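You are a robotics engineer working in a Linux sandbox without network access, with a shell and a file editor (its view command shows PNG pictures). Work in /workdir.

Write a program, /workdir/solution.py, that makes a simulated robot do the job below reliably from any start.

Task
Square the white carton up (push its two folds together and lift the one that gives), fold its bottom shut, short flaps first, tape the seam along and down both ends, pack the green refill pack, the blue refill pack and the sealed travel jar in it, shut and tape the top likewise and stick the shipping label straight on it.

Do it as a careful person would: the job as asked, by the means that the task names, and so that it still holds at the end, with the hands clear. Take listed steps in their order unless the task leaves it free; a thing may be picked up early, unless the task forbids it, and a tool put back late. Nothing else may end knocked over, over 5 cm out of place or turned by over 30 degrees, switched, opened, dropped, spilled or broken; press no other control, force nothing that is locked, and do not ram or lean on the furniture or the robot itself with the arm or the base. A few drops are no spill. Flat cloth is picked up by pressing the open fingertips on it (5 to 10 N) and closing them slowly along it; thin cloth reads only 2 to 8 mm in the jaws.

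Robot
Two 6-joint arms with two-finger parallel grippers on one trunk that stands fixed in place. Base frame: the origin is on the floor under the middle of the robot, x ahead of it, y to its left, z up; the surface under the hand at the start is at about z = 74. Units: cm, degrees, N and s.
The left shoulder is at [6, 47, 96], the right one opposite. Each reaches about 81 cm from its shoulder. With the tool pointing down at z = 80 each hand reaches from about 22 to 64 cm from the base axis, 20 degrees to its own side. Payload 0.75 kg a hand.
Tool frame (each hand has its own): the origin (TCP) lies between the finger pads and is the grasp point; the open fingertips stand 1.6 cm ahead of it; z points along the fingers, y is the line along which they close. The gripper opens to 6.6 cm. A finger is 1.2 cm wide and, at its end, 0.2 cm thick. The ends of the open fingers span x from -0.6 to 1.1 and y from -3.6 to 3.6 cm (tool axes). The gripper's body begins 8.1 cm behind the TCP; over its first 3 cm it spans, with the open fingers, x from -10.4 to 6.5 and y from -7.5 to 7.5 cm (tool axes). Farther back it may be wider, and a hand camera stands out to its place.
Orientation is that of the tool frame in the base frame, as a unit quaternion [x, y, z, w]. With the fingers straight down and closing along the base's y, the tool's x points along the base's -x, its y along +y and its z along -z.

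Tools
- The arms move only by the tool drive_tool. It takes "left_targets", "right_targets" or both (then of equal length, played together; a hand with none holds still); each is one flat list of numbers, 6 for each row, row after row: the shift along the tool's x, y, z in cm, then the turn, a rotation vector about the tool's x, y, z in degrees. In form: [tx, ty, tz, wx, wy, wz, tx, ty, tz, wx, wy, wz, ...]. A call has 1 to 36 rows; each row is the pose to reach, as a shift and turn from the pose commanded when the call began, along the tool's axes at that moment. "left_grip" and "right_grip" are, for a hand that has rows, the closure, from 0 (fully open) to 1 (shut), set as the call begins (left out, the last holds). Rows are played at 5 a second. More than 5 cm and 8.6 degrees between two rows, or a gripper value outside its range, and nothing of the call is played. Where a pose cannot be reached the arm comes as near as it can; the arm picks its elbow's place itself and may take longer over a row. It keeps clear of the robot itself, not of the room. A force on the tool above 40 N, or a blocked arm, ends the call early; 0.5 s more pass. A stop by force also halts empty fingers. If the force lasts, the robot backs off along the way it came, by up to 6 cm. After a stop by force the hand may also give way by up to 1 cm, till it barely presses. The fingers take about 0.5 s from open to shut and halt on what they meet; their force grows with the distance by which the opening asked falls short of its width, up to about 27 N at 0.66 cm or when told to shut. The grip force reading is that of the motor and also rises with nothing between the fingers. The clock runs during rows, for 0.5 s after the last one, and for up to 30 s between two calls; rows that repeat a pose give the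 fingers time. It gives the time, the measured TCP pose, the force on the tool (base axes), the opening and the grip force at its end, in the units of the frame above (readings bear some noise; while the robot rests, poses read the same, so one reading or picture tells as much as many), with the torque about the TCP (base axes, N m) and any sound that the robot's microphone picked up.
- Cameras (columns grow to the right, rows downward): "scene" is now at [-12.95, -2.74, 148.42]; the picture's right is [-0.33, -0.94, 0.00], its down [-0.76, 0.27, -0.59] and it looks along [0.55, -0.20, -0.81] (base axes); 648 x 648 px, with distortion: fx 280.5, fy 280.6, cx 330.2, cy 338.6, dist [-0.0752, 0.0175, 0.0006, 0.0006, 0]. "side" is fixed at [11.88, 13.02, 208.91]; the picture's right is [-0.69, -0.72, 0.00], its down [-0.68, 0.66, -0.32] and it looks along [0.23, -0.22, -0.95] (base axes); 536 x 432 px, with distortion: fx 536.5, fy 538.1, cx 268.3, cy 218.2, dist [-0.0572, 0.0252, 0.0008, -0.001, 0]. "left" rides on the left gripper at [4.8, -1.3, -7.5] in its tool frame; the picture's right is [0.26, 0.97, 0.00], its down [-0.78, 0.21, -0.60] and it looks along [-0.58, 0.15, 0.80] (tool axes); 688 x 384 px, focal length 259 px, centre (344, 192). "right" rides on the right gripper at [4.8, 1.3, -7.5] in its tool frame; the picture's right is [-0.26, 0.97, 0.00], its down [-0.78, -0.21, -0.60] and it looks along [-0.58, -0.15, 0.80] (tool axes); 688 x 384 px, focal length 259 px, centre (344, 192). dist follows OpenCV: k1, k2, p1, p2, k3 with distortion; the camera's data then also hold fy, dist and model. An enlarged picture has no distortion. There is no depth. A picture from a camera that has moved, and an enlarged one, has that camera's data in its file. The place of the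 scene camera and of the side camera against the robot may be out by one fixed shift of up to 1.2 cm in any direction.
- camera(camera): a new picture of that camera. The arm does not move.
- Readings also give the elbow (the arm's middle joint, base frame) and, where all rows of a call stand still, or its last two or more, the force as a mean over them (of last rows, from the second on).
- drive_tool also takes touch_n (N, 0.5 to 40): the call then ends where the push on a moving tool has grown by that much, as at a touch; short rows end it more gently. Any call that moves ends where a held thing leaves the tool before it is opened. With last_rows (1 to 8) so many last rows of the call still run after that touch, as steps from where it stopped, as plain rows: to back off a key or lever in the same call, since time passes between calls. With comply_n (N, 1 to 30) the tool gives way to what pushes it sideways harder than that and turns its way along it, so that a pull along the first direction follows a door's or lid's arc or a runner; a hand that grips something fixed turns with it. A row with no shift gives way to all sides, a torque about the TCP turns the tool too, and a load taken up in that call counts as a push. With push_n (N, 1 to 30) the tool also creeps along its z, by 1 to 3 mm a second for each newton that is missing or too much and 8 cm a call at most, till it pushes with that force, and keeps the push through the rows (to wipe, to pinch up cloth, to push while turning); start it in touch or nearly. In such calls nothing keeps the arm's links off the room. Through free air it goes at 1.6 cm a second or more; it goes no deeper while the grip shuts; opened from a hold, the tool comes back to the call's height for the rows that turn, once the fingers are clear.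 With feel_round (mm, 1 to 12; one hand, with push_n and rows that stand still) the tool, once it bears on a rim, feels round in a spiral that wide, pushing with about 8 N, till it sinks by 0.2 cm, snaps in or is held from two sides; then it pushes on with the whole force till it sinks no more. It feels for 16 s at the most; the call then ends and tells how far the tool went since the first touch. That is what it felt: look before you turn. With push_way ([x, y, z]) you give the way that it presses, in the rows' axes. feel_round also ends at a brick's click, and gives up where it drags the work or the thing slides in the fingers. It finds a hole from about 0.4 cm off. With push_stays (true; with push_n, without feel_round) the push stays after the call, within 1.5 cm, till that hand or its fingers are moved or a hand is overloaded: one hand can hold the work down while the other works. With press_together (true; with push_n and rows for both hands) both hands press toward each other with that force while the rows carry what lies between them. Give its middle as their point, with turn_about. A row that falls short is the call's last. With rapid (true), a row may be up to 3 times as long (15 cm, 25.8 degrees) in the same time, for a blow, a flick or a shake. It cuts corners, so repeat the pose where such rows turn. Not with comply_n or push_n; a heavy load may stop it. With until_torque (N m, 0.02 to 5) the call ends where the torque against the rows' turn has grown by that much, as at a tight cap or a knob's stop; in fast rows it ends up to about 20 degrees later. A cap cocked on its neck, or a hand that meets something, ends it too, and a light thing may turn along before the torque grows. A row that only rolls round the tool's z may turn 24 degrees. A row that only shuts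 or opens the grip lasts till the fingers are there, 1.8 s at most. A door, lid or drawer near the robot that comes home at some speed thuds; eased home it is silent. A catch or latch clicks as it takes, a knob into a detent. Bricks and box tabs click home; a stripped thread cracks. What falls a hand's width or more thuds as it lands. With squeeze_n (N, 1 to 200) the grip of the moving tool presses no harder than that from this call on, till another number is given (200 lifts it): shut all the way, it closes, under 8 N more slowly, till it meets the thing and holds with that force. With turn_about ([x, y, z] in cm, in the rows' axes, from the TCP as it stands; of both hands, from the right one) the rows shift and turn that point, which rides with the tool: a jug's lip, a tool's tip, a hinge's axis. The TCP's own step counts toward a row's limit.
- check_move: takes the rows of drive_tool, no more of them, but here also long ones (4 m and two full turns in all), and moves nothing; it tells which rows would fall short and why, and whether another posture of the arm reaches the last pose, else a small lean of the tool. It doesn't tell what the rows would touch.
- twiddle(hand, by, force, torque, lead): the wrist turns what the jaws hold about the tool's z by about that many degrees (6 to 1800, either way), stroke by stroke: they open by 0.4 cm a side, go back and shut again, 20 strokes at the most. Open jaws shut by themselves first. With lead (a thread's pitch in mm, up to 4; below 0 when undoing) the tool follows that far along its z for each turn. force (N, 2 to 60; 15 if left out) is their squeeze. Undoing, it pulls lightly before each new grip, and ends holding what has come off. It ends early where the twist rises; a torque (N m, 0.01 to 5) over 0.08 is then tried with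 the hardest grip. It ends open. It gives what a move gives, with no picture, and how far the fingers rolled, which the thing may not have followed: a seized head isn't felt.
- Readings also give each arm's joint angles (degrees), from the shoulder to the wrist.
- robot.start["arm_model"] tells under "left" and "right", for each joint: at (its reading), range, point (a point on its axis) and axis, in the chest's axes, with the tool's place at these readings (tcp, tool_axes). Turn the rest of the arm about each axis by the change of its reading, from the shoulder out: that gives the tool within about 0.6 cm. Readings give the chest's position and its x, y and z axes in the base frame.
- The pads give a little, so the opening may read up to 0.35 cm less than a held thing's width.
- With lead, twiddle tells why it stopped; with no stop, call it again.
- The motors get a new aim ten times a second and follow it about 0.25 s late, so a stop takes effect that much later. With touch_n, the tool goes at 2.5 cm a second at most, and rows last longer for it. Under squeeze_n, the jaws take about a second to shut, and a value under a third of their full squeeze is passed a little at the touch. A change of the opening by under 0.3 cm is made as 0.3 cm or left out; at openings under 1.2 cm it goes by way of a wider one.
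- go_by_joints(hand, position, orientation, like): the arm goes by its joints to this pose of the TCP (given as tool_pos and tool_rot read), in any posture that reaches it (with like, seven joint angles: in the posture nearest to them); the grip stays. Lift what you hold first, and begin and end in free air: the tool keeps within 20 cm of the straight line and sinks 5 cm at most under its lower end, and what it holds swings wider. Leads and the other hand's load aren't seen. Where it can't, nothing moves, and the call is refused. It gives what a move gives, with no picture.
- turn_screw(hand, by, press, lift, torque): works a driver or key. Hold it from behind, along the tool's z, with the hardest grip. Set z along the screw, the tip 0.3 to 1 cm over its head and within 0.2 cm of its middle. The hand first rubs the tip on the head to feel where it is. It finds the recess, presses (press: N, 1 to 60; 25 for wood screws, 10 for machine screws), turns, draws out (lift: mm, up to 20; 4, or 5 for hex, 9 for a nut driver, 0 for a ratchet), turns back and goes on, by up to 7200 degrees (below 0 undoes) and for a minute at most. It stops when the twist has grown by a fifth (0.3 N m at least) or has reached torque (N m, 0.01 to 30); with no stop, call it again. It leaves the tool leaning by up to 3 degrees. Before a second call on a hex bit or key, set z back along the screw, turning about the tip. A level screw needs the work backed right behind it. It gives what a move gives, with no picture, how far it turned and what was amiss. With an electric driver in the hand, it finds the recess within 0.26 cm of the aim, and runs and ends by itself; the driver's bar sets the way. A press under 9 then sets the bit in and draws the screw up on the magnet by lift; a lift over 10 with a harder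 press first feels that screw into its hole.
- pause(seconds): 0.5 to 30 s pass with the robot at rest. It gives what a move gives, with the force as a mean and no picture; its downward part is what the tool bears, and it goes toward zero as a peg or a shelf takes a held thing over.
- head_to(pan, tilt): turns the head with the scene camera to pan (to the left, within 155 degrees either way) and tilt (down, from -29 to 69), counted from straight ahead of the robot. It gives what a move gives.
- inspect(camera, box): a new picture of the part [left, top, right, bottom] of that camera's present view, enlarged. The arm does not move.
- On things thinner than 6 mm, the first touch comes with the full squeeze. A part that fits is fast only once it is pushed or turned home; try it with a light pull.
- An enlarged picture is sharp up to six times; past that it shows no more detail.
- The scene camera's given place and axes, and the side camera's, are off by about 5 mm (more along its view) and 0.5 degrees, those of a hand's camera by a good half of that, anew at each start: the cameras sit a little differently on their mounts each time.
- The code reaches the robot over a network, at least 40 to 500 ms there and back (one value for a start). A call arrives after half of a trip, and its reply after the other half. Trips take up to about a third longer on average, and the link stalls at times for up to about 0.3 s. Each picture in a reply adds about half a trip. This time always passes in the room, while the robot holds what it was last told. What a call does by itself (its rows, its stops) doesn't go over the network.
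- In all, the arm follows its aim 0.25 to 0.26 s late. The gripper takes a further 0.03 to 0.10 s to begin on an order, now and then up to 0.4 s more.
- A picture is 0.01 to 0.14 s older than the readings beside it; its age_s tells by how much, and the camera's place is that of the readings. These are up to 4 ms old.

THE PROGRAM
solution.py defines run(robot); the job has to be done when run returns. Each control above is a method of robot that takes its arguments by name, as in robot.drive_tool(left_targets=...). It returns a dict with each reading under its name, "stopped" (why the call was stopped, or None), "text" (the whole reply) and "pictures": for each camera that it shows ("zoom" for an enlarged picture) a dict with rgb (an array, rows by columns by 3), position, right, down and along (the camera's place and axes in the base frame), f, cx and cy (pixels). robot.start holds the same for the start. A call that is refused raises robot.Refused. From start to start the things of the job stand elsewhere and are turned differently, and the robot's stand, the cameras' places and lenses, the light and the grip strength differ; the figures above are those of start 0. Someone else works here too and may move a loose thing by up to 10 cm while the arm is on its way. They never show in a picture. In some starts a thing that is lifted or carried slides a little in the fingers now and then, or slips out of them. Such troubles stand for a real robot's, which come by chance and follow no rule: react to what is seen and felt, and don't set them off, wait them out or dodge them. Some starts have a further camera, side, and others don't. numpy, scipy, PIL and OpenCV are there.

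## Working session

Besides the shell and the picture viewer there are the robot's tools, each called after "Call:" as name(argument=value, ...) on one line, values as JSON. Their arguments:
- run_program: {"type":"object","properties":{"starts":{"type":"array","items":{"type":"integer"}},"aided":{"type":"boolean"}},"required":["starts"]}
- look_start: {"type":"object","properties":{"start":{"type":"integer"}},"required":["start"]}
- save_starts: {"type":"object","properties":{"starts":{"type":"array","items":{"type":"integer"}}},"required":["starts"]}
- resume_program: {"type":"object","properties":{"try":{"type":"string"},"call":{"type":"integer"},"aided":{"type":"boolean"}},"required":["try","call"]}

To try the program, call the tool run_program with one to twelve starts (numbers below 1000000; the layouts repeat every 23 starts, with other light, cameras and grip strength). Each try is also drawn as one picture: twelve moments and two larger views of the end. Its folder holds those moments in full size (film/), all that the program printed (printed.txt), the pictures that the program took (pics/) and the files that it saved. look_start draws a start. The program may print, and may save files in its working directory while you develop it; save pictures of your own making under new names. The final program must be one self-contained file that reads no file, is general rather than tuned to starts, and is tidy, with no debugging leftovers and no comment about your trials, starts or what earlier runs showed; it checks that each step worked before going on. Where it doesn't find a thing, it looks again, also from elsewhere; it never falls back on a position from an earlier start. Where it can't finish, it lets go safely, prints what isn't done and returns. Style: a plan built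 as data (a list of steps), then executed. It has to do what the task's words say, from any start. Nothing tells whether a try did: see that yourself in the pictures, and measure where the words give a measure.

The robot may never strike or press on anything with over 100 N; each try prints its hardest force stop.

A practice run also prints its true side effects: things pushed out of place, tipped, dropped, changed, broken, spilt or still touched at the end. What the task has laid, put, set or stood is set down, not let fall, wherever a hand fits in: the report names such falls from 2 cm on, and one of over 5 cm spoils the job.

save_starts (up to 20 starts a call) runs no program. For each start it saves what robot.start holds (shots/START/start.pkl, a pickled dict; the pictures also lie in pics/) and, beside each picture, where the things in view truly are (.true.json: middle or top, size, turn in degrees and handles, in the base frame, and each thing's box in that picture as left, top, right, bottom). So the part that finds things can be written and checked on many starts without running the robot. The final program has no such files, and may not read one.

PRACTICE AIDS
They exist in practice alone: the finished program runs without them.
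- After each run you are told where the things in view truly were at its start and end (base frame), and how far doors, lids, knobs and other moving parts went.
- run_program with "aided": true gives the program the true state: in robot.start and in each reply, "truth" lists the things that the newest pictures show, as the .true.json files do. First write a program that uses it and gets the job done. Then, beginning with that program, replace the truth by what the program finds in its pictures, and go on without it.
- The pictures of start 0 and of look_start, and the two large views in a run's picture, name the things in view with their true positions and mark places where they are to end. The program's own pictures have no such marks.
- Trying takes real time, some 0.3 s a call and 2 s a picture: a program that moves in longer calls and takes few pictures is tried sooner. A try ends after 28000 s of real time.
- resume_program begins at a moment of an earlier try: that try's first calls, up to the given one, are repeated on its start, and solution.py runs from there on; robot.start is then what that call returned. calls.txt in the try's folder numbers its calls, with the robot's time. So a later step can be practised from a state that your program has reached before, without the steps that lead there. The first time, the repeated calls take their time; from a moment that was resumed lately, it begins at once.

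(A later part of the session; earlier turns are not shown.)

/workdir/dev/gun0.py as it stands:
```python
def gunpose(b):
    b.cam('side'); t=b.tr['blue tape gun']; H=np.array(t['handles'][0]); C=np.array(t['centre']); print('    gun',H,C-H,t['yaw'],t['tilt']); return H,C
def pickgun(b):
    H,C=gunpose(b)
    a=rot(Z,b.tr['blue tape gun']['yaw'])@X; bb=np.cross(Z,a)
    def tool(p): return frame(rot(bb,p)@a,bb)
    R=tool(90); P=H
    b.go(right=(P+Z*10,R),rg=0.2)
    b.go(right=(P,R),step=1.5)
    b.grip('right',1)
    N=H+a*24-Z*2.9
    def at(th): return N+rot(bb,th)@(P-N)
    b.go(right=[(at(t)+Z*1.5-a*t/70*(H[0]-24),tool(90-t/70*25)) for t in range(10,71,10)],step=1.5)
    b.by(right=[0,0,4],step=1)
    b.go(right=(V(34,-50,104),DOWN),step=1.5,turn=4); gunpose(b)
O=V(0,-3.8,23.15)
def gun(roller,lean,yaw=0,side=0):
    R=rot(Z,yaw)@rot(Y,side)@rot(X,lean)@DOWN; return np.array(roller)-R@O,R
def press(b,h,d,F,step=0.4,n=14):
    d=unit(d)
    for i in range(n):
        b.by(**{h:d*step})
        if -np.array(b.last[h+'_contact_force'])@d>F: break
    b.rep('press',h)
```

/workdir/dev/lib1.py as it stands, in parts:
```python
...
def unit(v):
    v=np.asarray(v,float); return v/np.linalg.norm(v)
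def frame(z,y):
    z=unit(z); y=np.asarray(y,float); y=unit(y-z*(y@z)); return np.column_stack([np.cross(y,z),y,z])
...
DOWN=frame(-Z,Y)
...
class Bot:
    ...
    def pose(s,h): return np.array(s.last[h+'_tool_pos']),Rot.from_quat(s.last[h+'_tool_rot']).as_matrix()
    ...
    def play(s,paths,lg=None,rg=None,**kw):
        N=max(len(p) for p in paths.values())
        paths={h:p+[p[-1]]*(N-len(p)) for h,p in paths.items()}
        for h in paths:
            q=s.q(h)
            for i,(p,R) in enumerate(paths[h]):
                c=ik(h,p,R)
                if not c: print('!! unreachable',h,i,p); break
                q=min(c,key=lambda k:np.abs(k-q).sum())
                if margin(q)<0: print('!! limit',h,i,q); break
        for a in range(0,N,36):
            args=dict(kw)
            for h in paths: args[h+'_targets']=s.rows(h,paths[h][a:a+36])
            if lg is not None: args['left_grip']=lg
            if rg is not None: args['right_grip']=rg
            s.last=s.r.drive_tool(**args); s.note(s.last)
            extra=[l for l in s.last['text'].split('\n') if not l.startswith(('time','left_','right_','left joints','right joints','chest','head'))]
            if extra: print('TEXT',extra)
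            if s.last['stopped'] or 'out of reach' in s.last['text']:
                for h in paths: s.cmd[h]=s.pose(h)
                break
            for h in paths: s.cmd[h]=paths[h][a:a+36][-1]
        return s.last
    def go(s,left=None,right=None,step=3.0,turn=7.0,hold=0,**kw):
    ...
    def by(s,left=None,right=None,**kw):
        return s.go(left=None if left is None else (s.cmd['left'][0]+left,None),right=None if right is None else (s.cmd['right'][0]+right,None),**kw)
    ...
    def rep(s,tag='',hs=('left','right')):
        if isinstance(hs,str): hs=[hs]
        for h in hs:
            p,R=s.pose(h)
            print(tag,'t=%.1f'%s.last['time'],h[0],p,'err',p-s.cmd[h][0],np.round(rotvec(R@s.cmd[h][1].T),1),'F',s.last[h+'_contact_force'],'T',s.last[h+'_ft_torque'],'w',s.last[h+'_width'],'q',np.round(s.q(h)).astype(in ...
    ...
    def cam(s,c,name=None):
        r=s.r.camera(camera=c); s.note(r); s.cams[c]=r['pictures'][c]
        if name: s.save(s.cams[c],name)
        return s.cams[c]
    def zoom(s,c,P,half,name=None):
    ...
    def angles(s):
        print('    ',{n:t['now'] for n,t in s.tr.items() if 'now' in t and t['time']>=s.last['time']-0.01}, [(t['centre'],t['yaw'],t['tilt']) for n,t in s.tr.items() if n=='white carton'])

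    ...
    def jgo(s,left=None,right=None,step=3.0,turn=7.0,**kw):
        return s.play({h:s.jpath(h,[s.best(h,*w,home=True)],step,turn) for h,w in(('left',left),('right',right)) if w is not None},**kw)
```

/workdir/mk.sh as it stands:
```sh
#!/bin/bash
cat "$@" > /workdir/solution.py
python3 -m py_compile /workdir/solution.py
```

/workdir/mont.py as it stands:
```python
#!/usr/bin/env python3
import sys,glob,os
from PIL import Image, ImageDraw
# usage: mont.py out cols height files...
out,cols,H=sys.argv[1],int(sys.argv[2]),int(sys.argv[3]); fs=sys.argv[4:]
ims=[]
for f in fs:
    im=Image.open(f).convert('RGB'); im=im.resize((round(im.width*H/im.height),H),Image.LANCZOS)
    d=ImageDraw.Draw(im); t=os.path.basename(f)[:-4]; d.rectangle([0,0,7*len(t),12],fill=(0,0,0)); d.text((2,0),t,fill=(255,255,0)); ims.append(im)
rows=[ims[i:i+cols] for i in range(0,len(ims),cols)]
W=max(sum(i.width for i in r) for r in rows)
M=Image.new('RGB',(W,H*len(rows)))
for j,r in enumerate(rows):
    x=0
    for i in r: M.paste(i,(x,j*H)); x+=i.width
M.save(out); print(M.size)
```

Call:
run_program(starts=[12], aided=true)

```text
start 12: the program ran to its end; ended at 64 s after 45 calls; force stops 0; side effects: order gun is still touched; order blue is still touched; picture: runs/010_start12/film.png
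truly, at the start (base frame, cm): white carton middle [40.0, -12.5, 74.2], turned -90.0 degrees; refill pack middle [26.2, 9.2, 76.0], turned 78.0 degrees; white carton inside top [34.5, -12.5, 81.8], turned -90.0 degrees; refill pack middle [37.0, 10.0, 76.0], turned -93.0 degrees; sealed travel jar middle [27.2, 27.3, 79.1], turned 106.0 degrees; shipping label middle [50.0, 14.0, 81.5], turned -90.0 degrees; white carton left bottom flap middle [30.5, -9.0, 74.8], turned to 0.0 degrees (shut 90.0, open 0.0); white carton left wall middle [40.0, -9.0, 74.8], turned to 2.0 degrees (shut 90.0, open 0.0); white carton front bottom flap middle [30.1, -12.5, 74.2], turned to 0.0 degrees (shut 90.0, open 0.0); white carton left top flap middle [49.5, -9.0, 74.8], turned to 0.0 degrees (shut 90.0, open 0.0); white carton front top flap middle [49.9, -12.5, 74.2], turned to 0.0 degrees (shut 90.0, open 0.0); white carton back bottom flap middle [30.1, -27.5, 75.1], turned to 0.0 degrees (shut 90.0, open 0.0); white carton back wall middle [40.0, -27.5, 75.1], turned to 178.0 degrees (shut 90.0, open 0.0); white carton back top flap middle [49.9, -27.5, 75.1], turned to 0.0 degrees (shut 90.0, open 0.0); label feeder middle [52.6, 14.0, 77.7], turned -90.0 degrees
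truly, at the end (base frame, cm): white carton middle [40.3, -12.8, 74.2], turned -91.0 degrees; refill pack middle [26.2, 9.2, 76.0], turned 78.0 degrees; white carton inside top [34.8, -12.7, 81.8], turned -91.0 degrees; refill pack middle [37.3, 9.6, 76.0], turned -92.0 degrees; sealed travel jar middle [27.2, 27.3, 79.1], turned 106.0 degrees; shipping label middle [50.0, 14.0, 81.5], turned -90.0 degrees; white carton left wall middle [40.3, -9.3, 74.8], turned to 2.0 degrees (shut 90.0, open 0.0); white carton left top flap middle [49.8, -9.4, 74.8], turned to 0.0 degrees (shut 90.0, open 0.0); white carton left bottom flap middle [30.8, -9.1, 74.8], turned to 0.0 degrees (shut 90.0, open 0.0); white carton front top flap middle [50.2, -12.9, 74.2], turned to 0.0 degrees (shut 90.0, open 0.0); blue tape gun middle [40.2, -20.0, 87.3], turned -88.0 degrees; white carton front bottom flap middle [30.4, -12.6, 74.2], turned to 0.0 degrees (shut 90.0, open 0.0); label feeder middle [52.6, 14.0, 77.7], turned -90.0 degrees; white carton back wall middle [40.1, -27.8, 75.1], turned to 178.0 degrees (shut 90.0, open 0.0); white carton back top flap middle [49.9, -27.9, 75.1], turned to 0.0 degrees (shut 90.0, open 0.0); white carton back bottom flap middle [30.2, -27.6, 75.1], turned to 0.0 degrees (shut 90.0, open 0.0)
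truly, parts that move: white carton left bottom flap turns from 90 (shut) to 0 (open) degrees: 0 at the start, 0 to 0 on the way, 0 at the end; white carton left wall turns from 90 (shut) to 0 (open) degrees: 2 at the start, 2 to 2 on the way, 2 at the end; white carton front bottom flap turns from 90 (shut) to 0 (open) degrees: 0 at the start, 0 to 0 on the way, 0 at the end; white carton left top flap turns from 90 (shut) to 0 (open) degrees: 0 at the start, 0 to 0 on the way, 0 at the end; white carton front top flap turns from 90 (shut) to 0 (open) degrees: 0 at the start, 0 to 0 on the way, 0 at the end; white carton back bottom flap turns from 90 (shut) to 0 (open) degrees: 0 at the start, 0 to 0 on the way, 0 at the end; white carton back wall turns from 90 (shut) to 0 (open) degrees: 178 at the start, 178 to 178 on the way, 178 at the end; white carton back top flap turns from 90 (shut) to 0 (open) degrees: 0 at the start, 0 to 0 on the way, 0 at the end
    gun [ 32.  -55.9  76.9] [8.9 3.3 0. ] 10.0 0
    gun [ 34.4 -50.4 101.6] [-0.5  1.5 -9.3] -156.0 93
press t=33.0 l [40.38 -4.26 76.33] err [ 0.38 -0.26  1.33] [-0.6 -0.1  0.3] F [-5.9, 8.9, 14.4] T [1.19, 0.36, -0.22] w 0.0 q [49 53 71 42 35 19]
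    gun [ 40.4 -25.2 100.6] [-0.4  5.1 -8. ] 96.0 92
    gun [ 39.9 -25.  100.1] [-0.2  5.1 -8. ] 92.0 90
press t=43.0 r [ 39.06 -25.48 100.93] err [ 0.12 -0.14 -0.03] [ 0.2  0.7 -0.3] F [8.6, 2.8, 5.2] T [-0.19, 0.35, 0.14] w 2.16 q [ 22   0 104  25  67  14]
    gun [ 39.8 -24.9  99.4] [ 0.   5.2 -7.9] 89.0 89
pull t=46.2 r [ 39.11 -29.17 100.93] err [ 0.17  0.17 -0.03] [ 0.5  0.4 -0.1] F [8.7, 3.4, 2.5] T [0.1, -0.3, -0.09] w 2.16 q [ 16  -3 107  26  68   7]
pull t=49.0 r [ 39.1  -33.18 100.9 ] err [ 0.16  0.16 -0.06] [ 0.8  0.4 -0.3] F [8.5, 2.9, 2.1] T [0.11, -0.28, -0.11] w 2.16 q [  9  -4 109  27  71   1]
pull t=51.8 r [ 39.13 -37.18 100.88] err [ 0.19  0.16 -0.08] [ 0.9  0.4 -0.1] F [10.3, 1.6, 1.5] T [0.1, -0.26, -0.14] w 2.16 q [  2  -5 110  27  74  -6]
lift t=54.6 r [ 38.76 -37.46 103.85] err [-0.18 -0.12 -1.11] [0.3 1.8 0.2] F [2.3, 1.0, -10.3] T [-0.17, -0.26, -0.11] w 2.18 q [  2  -6 104  26  81  -3]
lean t=57.4 r [ 38.45 -29.42 102.62] err [-0.45 -0.19 -0.25] [0.4 0.6 0. ] F [-8.8, -3.8, -7.4] T [0.08, -0.11, -0.01] w 2.18 q [26 -1 97  4 79 26]
lean t=60.1 r [ 38.64 -21.36 100.64] err [-0.35 -0.02 -0.21] [0.6 0.7 0. ] F [-8.8, -9.2, -7.0] T [0.35, -0.03, 0.03] w 2.18 q [ 44  17  79 -12  93  44]
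lean t=62.7 r [ 38.94 -16.15  97.48] err [-0.21 -0.02 -0.15] [0.7 0.8 0.3] F [-10.0, -12.5, -6.6] T [0.55, 0.03, 0.07] w 2.16 q [ 52  35  60 -20 107  49]
```

```bash
cd /workdir; D=runs/010_start12; ./mont.py tmp/m.png 4 380 $D/v0[1-8]*.png
```

```text
(1520, 760)
```

View /workdir/tmp/m.png

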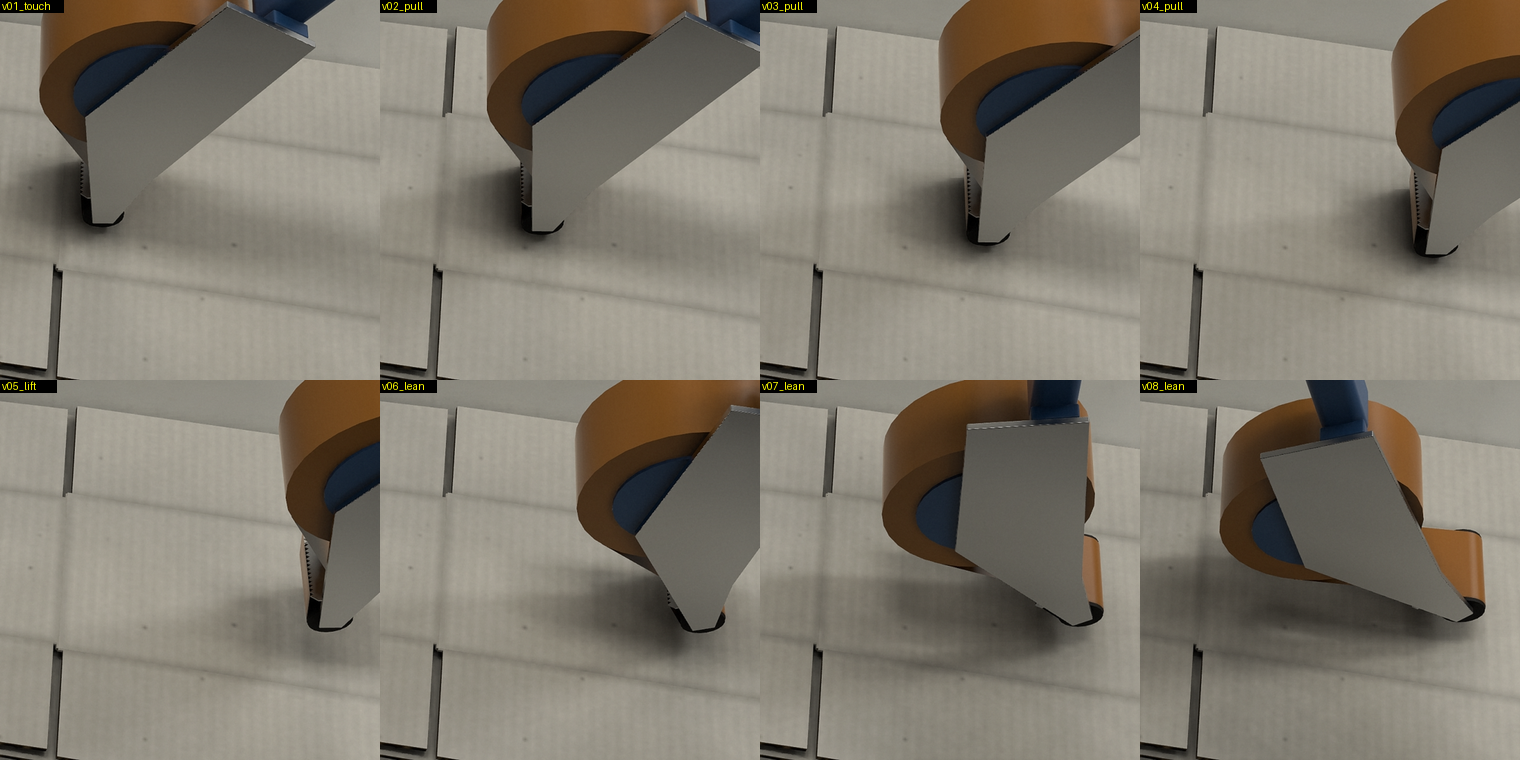

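```bash
cd /workdir; cat runs/010_start12/calls.txt | tr '\n' ';' | sed 's/drive_tool/D/g'; cat > dev/e5.py <<'E'
def run(robot):
    b=Bot(robot)
    side=-3
    c=[40,-24,79]
    press(b,'right',-Z,12)
    gunpose(b); b.zoom('scene',c,11,'touch')
    for i in range(3):
        b.by(right=[0,-4,0],step=0.7); b.rep('pull','right'); b.zoom('scene',c,11,'pull')
    b.by(right=[0,0,4],step=0.7); b.rep('lift','right'); b.zoom('scene',c,11,'lift')
    for l in (5,-15,-30):
        b.go(right=gun([40,-31,79.5],l,0,side),step=1.5); b.rep('lean','right'); b.zoom('scene',c,11,'lean')
E
./mk.sh dev/lib1.py dev/gun0.py dev/e5.py
```

```text
1 3.1 s D;2 3.4 s camera;3 5.6 s D;4 7.8 s D;5 9.8 s D;6 14.9 s D;7 16.5 s D;8 18.8 s D;9 19.0 s camera;10 23.0 s D;11 24.0 s D;12 25.0 s D;13 26.0 s D;14 27.0 s D;15 28.0 s D;16 29.0 s D;17 30.0 s D;18 31.0 s D;19 31.9 s D;20 33.0 s D;21 37.1 s D;22 37.4 s camera;23 38.6 s D;24 38.9 s camera;25 40.0 s D;26 41.0 s D;27 42.0 s D;28 43.0 s D;29 43.3 s camera;30 43.7 s inspect;31 46.2 s D;32 46.5 s inspect;33 49.0 s D;34 49.3 s inspect;35 51.8 s D;36 52.1 s inspect;37 54.6 s D;38 54.9 s inspect;39 57.4 s D;40 57.6 s inspect;41 60.1 s D;42 60.4 s inspect;43 62.7 s D;44 63.0 s inspect;45 63.8 s camera;
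```

Call:
resume_program(try="010_start12", call=28, aided=true)

```text
start 12: the program ran to its end; ended at 71 s after 24 calls; force stops 0; side effects: order gun is still touched; order blue is still touched; picture: runs/011_start12/film.png
truly, at the start (base frame, cm): white carton middle [40.0, -12.5, 74.2], turned -90.0 degrees; refill pack middle [26.2, 9.2, 76.0], turned 78.0 degrees; white carton inside top [34.5, -12.5, 81.8], turned -90.0 degrees; refill pack middle [37.0, 10.0, 76.0], turned -93.0 degrees; sealed travel jar middle [27.2, 27.3, 79.1], turned 106.0 degrees; shipping label middle [50.0, 14.0, 81.5], turned -90.0 degrees; white carton left bottom flap middle [30.5, -9.0, 74.8], turned to 0.0 degrees (shut 90.0, open 0.0); white carton left wall middle [40.0, -9.0, 74.8], turned to 2.0 degrees (shut 90.0, open 0.0); white carton front bottom flap middle [30.1, -12.5, 74.2], turned to 0.0 degrees (shut 90.0, open 0.0); white carton left top flap middle [49.5, -9.0, 74.8], turned to 0.0 degrees (shut 90.0, open 0.0); white carton front top flap middle [49.9, -12.5, 74.2], turned to 0.0 degrees (shut 90.0, open 0.0); white carton back bottom flap middle [30.1, -27.5, 75.1], turned to 0.0 degrees (shut 90.0, open 0.0); white carton back wall middle [40.0, -27.5, 75.1], turned to 178.0 degrees (shut 90.0, open 0.0); white carton back top flap middle [49.9, -27.5, 75.1], turned to 0.0 degrees (shut 90.0, open 0.0); label feeder middle [52.6, 14.0, 77.7], turned -90.0 degrees
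truly, at the end (base frame, cm): white carton middle [40.3, -12.8, 74.2], turned -91.0 degrees; refill pack middle [26.2, 9.2, 76.0], turned 78.0 degrees; white carton inside top [34.8, -12.7, 81.8], turned -91.0 degrees; refill pack middle [37.3, 9.6, 76.0], turned -92.0 degrees; sealed travel jar middle [27.2, 27.3, 79.1], turned 106.0 degrees; shipping label middle [50.0, 14.0, 81.5], turned -90.0 degrees; white carton left wall middle [40.3, -9.3, 74.8], turned to 2.0 degrees (shut 90.0, open 0.0); white carton left top flap middle [49.8, -9.4, 74.8], turned to 0.0 degrees (shut 90.0, open 0.0); white carton left bottom flap middle [30.8, -9.1, 74.8], turned to 0.0 degrees (shut 90.0, open 0.0); white carton front top flap middle [50.1, -12.9, 74.2], turned to 0.0 degrees (shut 90.0, open 0.0); blue tape gun middle [40.2, -19.8, 87.3], turned -85.0 degrees; white carton front bottom flap middle [30.4, -12.6, 74.2], turned to 0.0 degrees (shut 90.0, open 0.0); label feeder middle [52.6, 14.0, 77.7], turned -90.0 degrees; white carton back wall middle [40.1, -27.8, 75.1], turned to 178.0 degrees (shut 90.0, open 0.0); white carton back top flap middle [49.9, -27.9, 75.1], turned to 0.0 degrees (shut 90.0, open 0.0); white carton back bottom flap middle [30.2, -27.6, 75.1], turned to 0.0 degrees (shut 90.0, open 0.0)
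truly, parts that move: white carton left bottom flap turns from 90 (shut) to 0 (open) degrees: 0 at the start, 0 to 0 on the way, 0 at the end; white carton left wall turns from 90 (shut) to 0 (open) degrees: 2 at the start, 2 to 2 on the way, 2 at the end; white carton front bottom flap turns from 90 (shut) to 0 (open) degrees: 0 at the start, 0 to 0 on the way, 0 at the end; white carton left top flap turns from 90 (shut) to 0 (open) degrees: 0 at the start, 0 to 0 on the way, 0 at the end; white carton front top flap turns from 90 (shut) to 0 (open) degrees: 0 at the start, 0 to 0 on the way, 0 at the end; white carton back bottom flap turns from 90 (shut) to 0 (open) degrees: 0 at the start, 0 to 0 on the way, 0 at the end; white carton back wall turns from 90 (shut) to 0 (open) degrees: 178 at the start, 178 to 178 on the way, 178 at the end; white carton back top flap turns from 90 (shut) to 0 (open) degrees: 0 at the start, 0 to 0 on the way, 0 at the end
press t=50.0 r [ 39.2  -25.17  99.51] err [0.15 0.3  1.37] [ 1.6 -1.5 -0.7] F [0.7, -0.1, 13.4] T [0.49, 0.34, 0.2] w 2.28 q [ 22   0 107  27  62  12]
    gun [ 39.9 -24.6  98.2] [ 0.2  6.4 -7.1] 87.0 88
pull t=53.7 r [ 39.29 -28.45  99.41] err [0.24 1.02 1.27] [ 2.1 -1.5 -0.5] F [5.4, 4.0, 9.4] T [1.24, -0.39, -0.12] w 2.3 q [ 16  -2 110  28  63   5]
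pull t=56.5 r [ 39.39 -32.38  99.37] err [0.34 1.09 1.23] [ 2.3 -1.6 -0.6] F [6.5, 3.6, 10.5] T [1.25, -0.44, -0.18] w 2.33 q [ 10  -4 112  29  66  -1]
pull t=59.2 r [ 39.37 -36.31  99.32] err [0.32 1.16 1.18] [ 2.4 -1.6 -0.6] F [5.0, 2.4, 10.9] T [1.37, -0.31, -0.13] w 2.33 q [  3  -4 113  29  69  -7]
lift t=62.0 r [ 38.76 -37.39 101.21] err [-0.29  0.08 -0.93] [0.2 1.1 0.5] F [1.2, 1.0, -10.7] T [-0.14, -0.24, -0.14] w 2.18 q [  2  -5 109  26  76  -5]
lean t=64.7 r [ 38.29 -29.31 102.6 ] err [-0.49 -0.08 -0.26] [ 0.3 -0.2  0.7] F [-9.0, -5.2, -8.6] T [0.12, -0.15, -0.05] w 2.16 q [27 -2 98  3 78 26]
lean t=67.5 r [ 38.35 -21.28 100.62] err [-0.53  0.06 -0.23] [ 0.4 -0.   0.6] F [-8.7, -7.6, -8.0] T [0.43, -0.03, 0.06] w 2.16 q [ 44  16  80 -12  92  45]
lean t=70.0 r [ 38.73 -15.98  97.43] err [-0.32  0.15 -0.19] [0.4 0.1 0.8] F [-10.2, -13.2, -7.8] T [0.5, 0.07, 0.1] w 2.18 q [ 52  34  61 -21 106  50]
```

```bash
cd /workdir; D=runs/011_start12; ./mont.py tmp/m.png 4 380 $D/v0[1-8]*.png
```

```text
(1520, 760)
```

View /workdir/tmp/m.png

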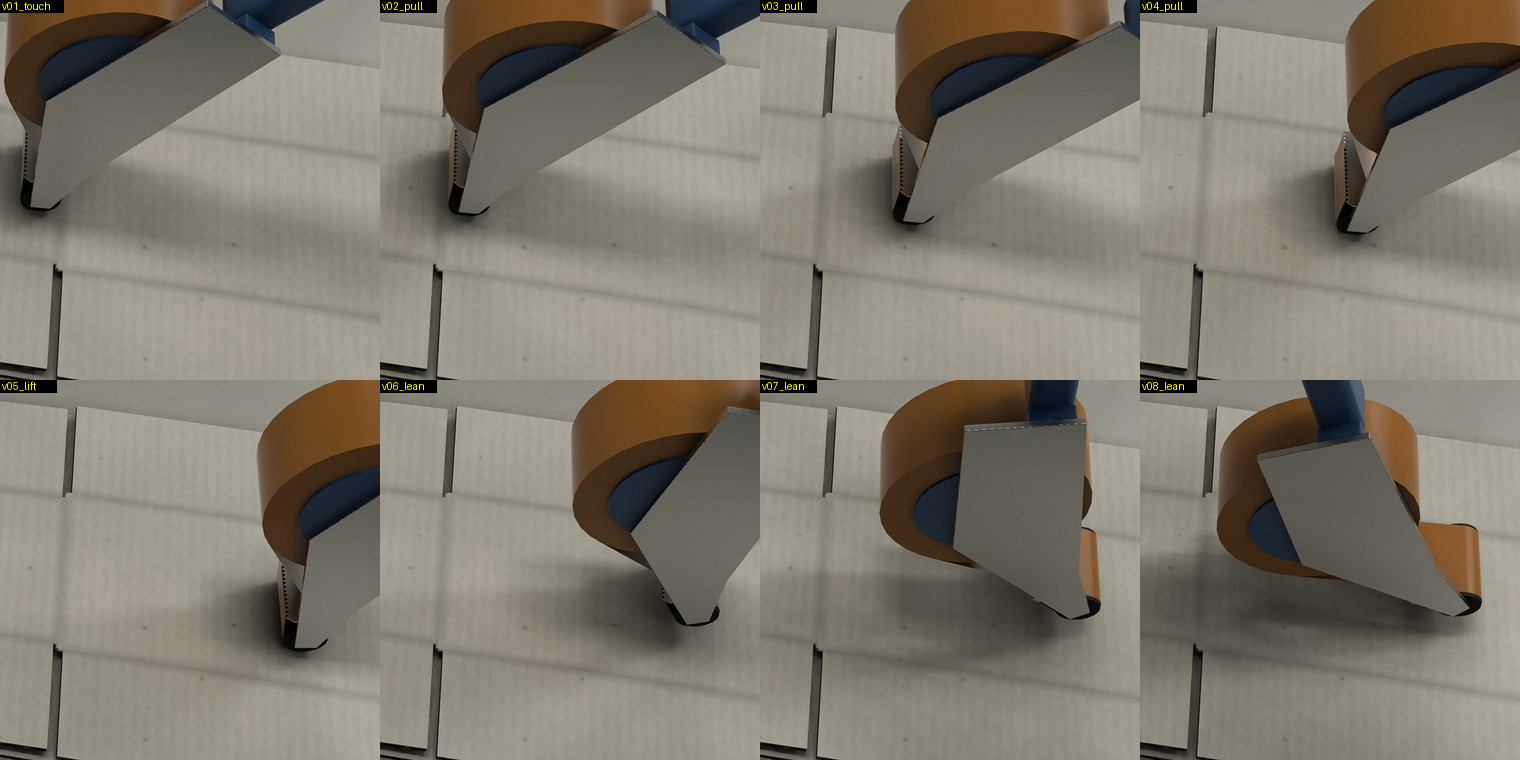

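```bash
cd /workdir; cat > dev/e6.py <<'E'
def run(robot):
    b=Bot(robot)
    b.go(left=([30,20,105],DOWN),right=([32,-45,100],DOWN))
    b.cam('side'); b.cam('scene')
    t=b.tr['left wall']; u=unit(np.array(t['pivot'])-np.array(t['centre']))*[1,1,0]; u=unit(u); v=np.cross(Z,u)
    C=np.array(t['centre'])+u*3.5; C[2]=74; print(C,u,v)
    def hand(h,tip,tilt):
        s=1 if h=='left' else -1
        z=-Z*np.cos(np.radians(tilt))+s*u*np.sin(np.radians(tilt))
        R=frame(z,v*s); return np.array(tip)-1.6*z,R
    def look(n):
        b.zoom('scene',C+u*5+Z*6,24,n); b.cam('side'); b.angles()
    Lp=C-u*13; Rp=C+u*28
    b.jgo(left=hand('left',Lp+Z*14,25),right=hand('right',Rp+Z*14,20),lg=0,rg=0)
    b.go(left=hand('left',Lp+Z*2,25),right=hand('right',Rp+Z*2,20),step=2)
    press(b,'left',-Z,10); press(b,'right',-Z,10)
    zl=b.pose('left')[0][2]+1.6*np.cos(np.radians(25)); zr=b.pose('right')[0][2]+1.6*np.cos(np.radians(20))
    print(zl,zr)
    look('down')
    Lp=C-u*11.0; Lp[2]=zl+0.0; Rp=C+u*25.3; Rp[2]=zr+0.0
    b.go(left=hand('left',Lp,25),right=hand('right',Rp,20),step=0.5); b.rep('push'); look('push')
    def arc(th): 
        p=C+u*(10.5+14.6*np.cos(np.radians(th)))+Z*14.2*np.sin(np.radians(th)); p[2]+=zr-74; return p
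    for ths in ([4,8,12],[20,30,40],[50,60]):
        b.go(right=[hand('right',arc(th),20+th*0.4) for th in ths],step=0.7); b.rep('arc'); look('a%d'%ths[-1])
    b.go(left=hand('left',Lp+Z*2.5,52),step=1,turn=4); look('tilt')
    b.go(right=[hand('right',arc(th),20+th*0.4) for th in (70,80,90)],step=0.7); b.rep('arc'); look('a90')
    robot.pause(seconds=3)
    b.by(right=u*8+Z*3,step=0.7); look('free')
    robot.pause(seconds=10); look('later')
E
./mk.sh dev/lib1.py dev/gun0.py dev/e6.py
```

```text
(no output)
```

Call:
run_program(starts=[8], aided=true)

```text
start 8: the program ran to its end; ended at 65 s after 46 calls; force stops 0; side effects: none; picture: runs/012_start8/film.png
truly, at the start (base frame, cm): refill pack middle [28.0, 1.1, 76.0], turned -72.0 degrees; white carton inside top [43.6, -16.0, 81.8], turned -83.0 degrees; refill pack middle [37.4, 7.6, 76.0], turned -89.0 degrees; sealed travel jar middle [37.5, 25.2, 79.1], turned -176.0 degrees; shipping label middle [47.3, 14.7, 81.5], turned -108.0 degrees; label feeder middle [49.8, 13.9, 77.7], turned -108.0 degrees; white carton left bottom flap middle [39.2, -13.0, 74.8], turned to 0.0 degrees (shut 90.0, open 0.0); white carton front bottom flap middle [39.2, -16.6, 74.2], turned to 0.0 degrees (shut 90.0, open 0.0); white carton left wall middle [48.6, -11.9, 74.8], turned to 2.0 degrees (shut 90.0, open 0.0); white carton back bottom flap middle [41.0, -31.5, 75.1], turned to 0.0 degrees (shut 90.0, open 0.0)
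truly, at the end (base frame, cm): white carton middle [49.0, -15.4, 74.2], turned -83.0 degrees; refill pack middle [28.0, 1.1, 76.0], turned -72.0 degrees; white carton inside top [43.6, -16.0, 81.8], turned -83.0 degrees; refill pack middle [37.4, 7.6, 76.0], turned -89.0 degrees; sealed travel jar middle [37.5, 25.2, 79.1], turned -176.0 degrees; shipping label middle [47.3, 14.7, 81.5], turned -108.0 degrees; white carton left wall middle [48.6, -11.9, 74.8], turned to 2.0 degrees (shut 90.0, open 0.0); white carton left top flap middle [58.0, -10.8, 74.8], turned to 0.0 degrees (shut 90.0, open 0.0); white carton left bottom flap middle [39.2, -13.0, 74.8], turned to 0.0 degrees (shut 90.0, open 0.0); white carton front top flap middle [58.8, -14.2, 74.2], turned to 0.0 degrees (shut 90.0, open 0.0); label feeder middle [49.8, 13.9, 77.7], turned -108.0 degrees; white carton front bottom flap middle [39.2, -16.6, 74.2], turned to 0.0 degrees (shut 90.0, open 0.0); white carton back wall middle [50.8, -30.3, 75.1], turned to 178.0 degrees (shut 90.0, open 0.0); white carton back top flap middle [60.6, -29.1, 75.1], turned to 0.0 degrees (shut 90.0, open 0.0); white carton right bottom flap middle [41.8, -34.9, 74.4], turned to -0.0 degrees (shut 90.0, open 0.0); white carton back bottom flap middle [41.0, -31.5, 75.1], turned to 0.0 degrees (shut 90.0, open 0.0)
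truly, parts that move: white carton left bottom flap turns from 90 (shut) to 0 (open) degrees: 0 at the start, 0 to 0 on the way, 0 at the end; white carton front bottom flap turns from 90 (shut) to 0 (open) degrees: 0 at the start, 0 to 0 on the way, 0 at the end; white carton left wall turns from 90 (shut) to 0 (open) degrees: 2 at the start, 2 to 2 on the way, 2 at the end; white carton back bottom flap turns from 90 (shut) to 0 (open) degrees: 0 at the start, 0 to 0 on the way, 0 at the end; white carton back wall turns from 90 (shut) to 0 (open) degrees: 178 at the start, 178 to 178 on the way, 178 at the end; white carton back top flap turns from 90 (shut) to 0 (open) degrees: 0 at the start, 0 to 0 on the way, 0 at the end; white carton left top flap turns from 90 (shut) to 0 (open) degrees: 0 at the start, 0 to 0 on the way, 0 at the end; white carton front top flap turns from 90 (shut) to 0 (open) degrees: 0 at the start, 0 to 0 on the way, 0 at the end
: 0.0, 'front top flap': 0.0, 'right bottom flap': -0.0} [([49.0, -15.4, 74.2], -83.0, 0)]
arc t=32.9 l [47.73 -3.78 78.73] err [0.1  0.   0.18] [-0.1 -0.2  0. ] F [-10.8, 10.8, 1.6] T [-0.2, -0.15, 0.1] w 6.6 q [ 46  64  39  18  57 -44]
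arc t=32.9 r [ 51.16 -37.72  85.52] err [-0.55  0.12 -1.45] [0.4 1.9 0.1] F [0.8, -0.1, -7.2] T [-0.22, -0.27, -0.08] w 6.6 q [  -3   34   88   38   72 -116]
     {'left bottom flap': 0.0, 'front bottom flap': 0.0, 'left wall': 2.0, 'back bottom flap': 0.0, 'back wall': 178.0, 'back top flap': 0.0, 'left top flap': 0.0, 'front top flap': 0.0, 'right bottom flap': -0.0} [([49.0, -15.4, 74.2], -83.0, 0)]
arc t=36.2 l [47.73 -3.79 78.71] err [ 0.1  -0.01  0.16] [-0.1 -0.2  0. ] F [-9.5, 8.8, 2.1] T [-0.16, -0.08, 0.06] w 6.6 q [ 46  64  39  18  57 -44]
arc t=36.2 r [ 51.11 -34.12  88.71] err [-0.16  0.03 -1.28] [ 0.4  1.3 -0.1] F [7.9, 0.1, -5.1] T [-0.21, -0.16, -0.07] w 6.6 q [  -1   32   88   46   75 -116]
     {'left bottom flap': 0.0, 'front bottom flap': 0.0, 'left wall': 2.0, 'back bottom flap': 0.0, 'back wall': 178.0, 'back top flap': 0.0, 'left top flap': 0.0, 'front top flap': 0.0, 'right bottom flap': -0.0} [([49.0, -15.4, 74.2], -83.0, 0)]
     {'left bottom flap': 0.0, 'front bottom flap': 0.0, 'left wall': 2.0, 'back bottom flap': 0.0, 'back wall': 178.0, 'back top flap': 0.0, 'left top flap': 0.0, 'front top flap': 0.0, 'right bottom flap': -0.0} [([49.0, -15.4, 74.2], -83.0, 0)]
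arc t=43.6 l [47.24 -3.18 79.2 ] err [-0.32  0.02 -1.39] [ 0.7  0.9 -0.5] F [11.5, -9.6, -7.5] T [0.06, 0.02, -0.14] w 6.6 q [ 41  54  70  69  35 -95]
arc t=43.6 r [ 50.43 -27.24  91.43] err [ 0.   -0.12 -0.21] [0.2 0.5 0.1] F [5.0, -0.2, 0.1] T [-0.05, 0.04, 0.16] w 6.6 q [   4   32   89   59   76 -118]
     {'left bottom flap': 0.0, 'front bottom flap': 0.0, 'left wall': 2.0, 'back bottom flap': 0.0, 'back wall': 178.0, 'back top flap': 0.0, 'left top flap': 0.0, 'front top flap': 0.0, 'right bottom flap': -0.0} [([49.0, -15.4, 74.2], -83.0, 0)]
     {'left bottom flap': 0.0, 'front bottom flap': 0.0, 'left wall': 2.0, 'back bottom flap': 0.0, 'back wall': 178.0, 'back top flap': 0.0, 'left top flap': 0.0, 'front top flap': 0.0, 'right bottom flap': -0.0} [([49.0, -15.4, 74.2], -83.0, 0)]
     {'left bottom flap': 0.0, 'front bottom flap': 0.0, 'left wall': 2.0, 'back bottom flap': 0.0, 'back wall': 178.0, 'back top flap': 0.0, 'left top flap': 0.0, 'front top flap': 0.0, 'right bottom flap': -0.0} [([49.0, -15.4, 74.2], -83.0, 0)]
```

```bash
cd /workdir; head -8 runs/012_start8/printed.txt | cut -c1-200; python3 - <<'E'
s=open('dev/gun0.py').read()
s+='''
def seek(b,h,d,step=0.5,n=16,back=0.0,verbose=False):
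    d=unit(d); b.by(**{h:d*1.2},step=0.6); S=[b.pose(h)[0]@d]
    for i in range(n):
        b.by(**{h:d*step}); S.append(b.pose(h)[0]@d)
        if len(S)>2 and S[-1]-S[-3]<step*0.9: break
    print('seek',h,np.diff(S)); b.rep('seek',h)
    return b.pose(h)[0]
'''
open('dev/gun0.py','w').write(s)
s=open('dev/e6.py').read()
s=s.replace("press(b,'left',-Z,10); press(b,'right',-Z,10)","seek(b,'left',-Z); seek(b,'right',-Z)")
s=s.replace("Z*2,","Z*2.5,")
open('dev/e6.py','w').write(s)
s=open('dev/lib1.py').read()
s=s.replace("print('    ',{n:t['now'] for n,t in s.tr.items() if 'now' in t and t['time']>=s.last['time']-0.01},","print('    ',' '.join('%s=%d'%(''.join(w[:2] if i==0 else w[0] for i,w in enumerate(n.split())),t['now']) for n,t in sorted(s.tr.items()) if 'now' in t and t['time']>=s.last['time']-0.01),")
open('dev/lib1.py','w').write(s)
E
./mk.sh dev/lib1.py dev/gun0.py dev/e6.py
```

```text
[ 49.02 -15.38  74.  ] [ 0.12 -0.99  0.  ] [ 0.99  0.12 -0.  ]
press t=15.9 l [47.58 -1.9  75.67] err [ 0.19 -0.1   1.02] [-0.3 -0.3 -0.1] F [-8.2, 8.7, 11.4] T [0.3, 0.51, -0.3] w 6.6 q [ 45  62  49  20  50 -49]
press t=22.5 r [ 52.38 -43.42  75.04] err [-0.04  0.3   0.34] [ 0.9  0.2 -0.2] F [-4.2, -2.3, 11.7] T [-0.03, 0.51, 0.14] w 6.6 q [  -4   44   88   25   55 -117]
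77.10009245925865 76.54350819325747
     {'left bottom flap': 0.0, 'front bottom flap': 0.0, 'left wall': 2.0, 'back bottom flap': 0.0, 'back wall': 178.0, 'back top flap': 0.0, 'left top flap': 0.0, 'front top flap': 0.0, 'right bottom
push t=26.0 l [47.72 -3.74 78.74] err [0.09 0.04 0.19] [-0.1 -0.   0.1] F [-16.0, 14.7, 2.4] T [-0.25, -0.16, 0.08] w 6.6 q [ 46  64  40  18  57 -44]
push t=26.0 r [ 51.88 -40.81  76.92] err [-0.22  0.23 -1.13] [0.9 1.1 0.1] F [11.2, -0.9, -7.6] T [-0.05, -0.28, -0.16] w 6.6 q [  -1   41   89   25   57 -113]
     {'left bottom flap': 0.0, 'front bottom flap': 0.0, 'left wall': 2.0, 'back bottom flap': 0.0, 'back wall': 178.0, 'back top flap': 0.0, 'left top flap': 0.0, 'front top flap': 0.0, 'right bottom
```

Call:
run_program(starts=[8], aided=true)

```text
start 8: the program ran to its end; ended at 64 s after 44 calls; force stops 0; side effects: none; picture: runs/013_start8/film.png
truly, at the start (base frame, cm): refill pack middle [28.0, 1.1, 76.0], turned -72.0 degrees; white carton inside top [43.6, -16.0, 81.8], turned -83.0 degrees; refill pack middle [37.4, 7.6, 76.0], turned -89.0 degrees; sealed travel jar middle [37.5, 25.2, 79.1], turned -176.0 degrees; shipping label middle [47.3, 14.7, 81.5], turned -108.0 degrees; label feeder middle [49.8, 13.9, 77.7], turned -108.0 degrees; white carton left bottom flap middle [39.2, -13.0, 74.8], turned to 0.0 degrees (shut 90.0, open 0.0); white carton front bottom flap middle [39.2, -16.6, 74.2], turned to 0.0 degrees (shut 90.0, open 0.0); white carton left wall middle [48.6, -11.9, 74.8], turned to 2.0 degrees (shut 90.0, open 0.0); white carton back bottom flap middle [41.0, -31.5, 75.1], turned to 0.0 degrees (shut 90.0, open 0.0)
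truly, at the end (base frame, cm): white carton middle [49.0, -15.4, 74.2], turned -83.0 degrees; refill pack middle [28.0, 1.1, 76.0], turned -72.0 degrees; white carton inside top [43.6, -16.0, 81.8], turned -83.0 degrees; refill pack middle [37.4, 7.6, 76.0], turned -89.0 degrees; sealed travel jar middle [37.5, 25.2, 79.1], turned -176.0 degrees; shipping label middle [47.3, 14.7, 81.5], turned -108.0 degrees; white carton left wall middle [48.6, -11.9, 74.8], turned to 2.0 degrees (shut 90.0, open 0.0); white carton left top flap middle [58.0, -10.8, 74.8], turned to 0.0 degrees (shut 90.0, open 0.0); white carton left bottom flap middle [39.2, -13.0, 74.8], turned to 0.0 degrees (shut 90.0, open 0.0); white carton front top flap middle [58.8, -14.2, 74.2], turned to 0.0 degrees (shut 90.0, open 0.0); label feeder middle [49.8, 13.9, 77.7], turned -108.0 degrees; white carton front bottom flap middle [39.2, -16.6, 74.2], turned to 0.0 degrees (shut 90.0, open 0.0); white carton back wall middle [50.8, -30.3, 75.1], turned to 178.0 degrees (shut 90.0, open 0.0); white carton back top flap middle [60.6, -29.1, 75.1], turned to 0.0 degrees (shut 90.0, open 0.0); white carton right bottom flap middle [41.8, -34.9, 74.4], turned to -0.0 degrees (shut 90.0, open 0.0); white carton back bottom flap middle [41.0, -31.5, 75.1], turned to 0.0 degrees (shut 90.0, open 0.0)
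truly, parts that move: white carton left bottom flap turns from 90 (shut) to 0 (open) degrees: 0 at the start, 0 to 0 on the way, 0 at the end; white carton front bottom flap turns from 90 (shut) to 0 (open) degrees: 0 at the start, 0 to 0 on the way, 0 at the end; white carton left wall turns from 90 (shut) to 0 (open) degrees: 2 at the start, 2 to 2 on the way, 2 at the end; white carton back bottom flap turns from 90 (shut) to 0 (open) degrees: 0 at the start, 0 to 0 on the way, 0 at the end; white carton back wall turns from 90 (shut) to 0 (open) degrees: 178 at the start, 178 to 178 on the way, 178 at the end; white carton back top flap turns from 90 (shut) to 0 (open) degrees: 0 at the start, 0 to 0 on the way, 0 at the end; white carton left top flap turns from 90 (shut) to 0 (open) degrees: 0 at the start, 0 to 0 on the way, 0 at the end; white carton front top flap turns from 90 (shut) to 0 (open) degrees: 0 at the start, 0 to 0 on the way, 0 at the end
6]
77.12009245925864 76.54350819325747
     babf=0 batf=0 baw=178 frbf=0 frtf=0 lebf=0 letf=0 lew=2 ribf=0 [([49.0, -15.4, 74.2], -83.0, 0)]
push t=25.2 l [47.76 -3.8  78.72] err [ 0.13 -0.02  0.15] [-0.  0.  0.] F [-16.5, 16.6, 1.9] T [-0.25, -0.21, 0.11] w 6.6 q [ 46  64  39  18  58 -44]
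push t=25.2 r [ 51.8  -40.73  76.9 ] err [-0.3   0.31 -1.15] [ 0.7  1.  -0.2] F [10.5, 0.6, -7.3] T [-0.02, -0.33, -0.17] w 6.6 q [  -1   40   90   25   56 -113]
     babf=0 batf=0 baw=178 frbf=0 frtf=0 lebf=0 letf=0 lew=2 ribf=0 [([49.0, -15.4, 74.2], -83.0, 0)]
arc t=28.3 l [47.76 -3.82 78.72] err [ 0.13 -0.04  0.15] [-0.  0.  0.] F [-13.8, 14.1, 2.2] T [-0.28, -0.14, 0.08] w 6.6 q [ 46  64  39  18  58 -44]
arc t=28.3 r [ 51.37 -40.2   79.61] err [-0.68  0.45 -1.34] [0.5 1.5 0. ] F [2.0, 0.2, -6.1] T [-0.21, -0.26, -0.08] w 6.6 q [  -2   38   90   29   61 -115]
     babf=0 batf=0 baw=178 frbf=0 frtf=0 lebf=0 letf=0 lew=2 ribf=0 [([49.0, -15.4, 74.2], -83.0, 0)]
arc t=32.2 l [47.76 -3.84 78.71] err [ 0.13 -0.06  0.14] [-0.  0.  0.] F [-11.4, 10.8, 2.2] T [-0.19, -0.12, 0.09] w 6.6 q [ 46  64  39  18  58 -44]
arc t=32.2 r [ 51.32 -37.6   85.71] err [-0.39  0.24 -1.26] [ 0.7  1.5 -0.1] F [7.1, -0.7, -5.6] T [-0.15, -0.18, -0.02] w 6.6 q [  -3   34   88   38   71 -116]
     babf=0 batf=0 baw=178 frbf=0 frtf=0 lebf=0 letf=0 lew=2 ribf=0 [([49.0, -15.4, 74.2], -83.0, 0)]
arc t=35.5 l [47.76 -3.85 78.69] err [ 0.13 -0.07  0.12] [-0.  0. -0.] F [-9.5, 8.8, 1.8] T [-0.19, -0.06, 0.06] w 6.6 q [ 46  64  39  18  58 -44]
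arc t=35.5 r [ 51.24 -34.31  88.86] err [-0.03 -0.16 -1.13] [ 0.5  1.2 -0.5] F [11.2, -0.7, -4.7] T [-0.26, -0.2, -0.14] w 6.6 q [  -2   32   88   46   75 -116]
     babf=0 batf=0 baw=178 frbf=0 frtf=0 lebf=0 letf=0 lew=2 ribf=0 [([49.0, -15.4, 74.2], -83.0, 0)]
     babf=0 batf=0 baw=178 frbf=0 frtf=0 lebf=0 letf=0 lew=2 ribf=0 [([49.0, -15.4, 74.2], -83.0, 0)]
arc t=42.8 l [47.22 -3.08 79.12] err [-0.34  0.12 -1.49] [ 1.   1.1 -0.1] F [10.8, -9.1, -7.2] T [0.03, 0.12, -0.26] w 6.6 q [ 41  54  70  69  34 -94]
arc t=42.8 r [ 50.56 -27.05  91.63] err [ 0.13  0.07 -0.01] [ 0.5  0.1 -0.1] F [2.6, 0.1, 1.8] T [-0.12, 0.0, 0.09] w 6.6 q [   4   32   89   59   75 -118]
     babf=0 batf=0 baw=178 frbf=0 frtf=0 lebf=0 letf=0 lew=2 ribf=0 [([49.0, -15.4, 74.2], -83.0, 0)]
     babf=0 batf=0 baw=178 frbf=0 frtf=0 lebf=0 letf=0 lew=2 ribf=0 [([49.0, -15.4, 74.2], -83.0, 0)]
     babf=0 batf=0 baw=178 frbf=0 frtf=0 lebf=0 letf=0 lew=2 ribf=0 [([49.0, -15.4, 74.2], -83.0, 0)]
```

```bash
cd /workdir; sed -i "s/\[0\]\[2\]+1.6\*np.cos/[0][2]-1.6*np.cos/g" dev/e6.py; sed -i "s/b.rep('arc');/b.rep('arc','right');/g" dev/e6.py; ./mk.sh dev/lib1.py dev/gun0.py dev/e6.py
```

```text
(no output)
```

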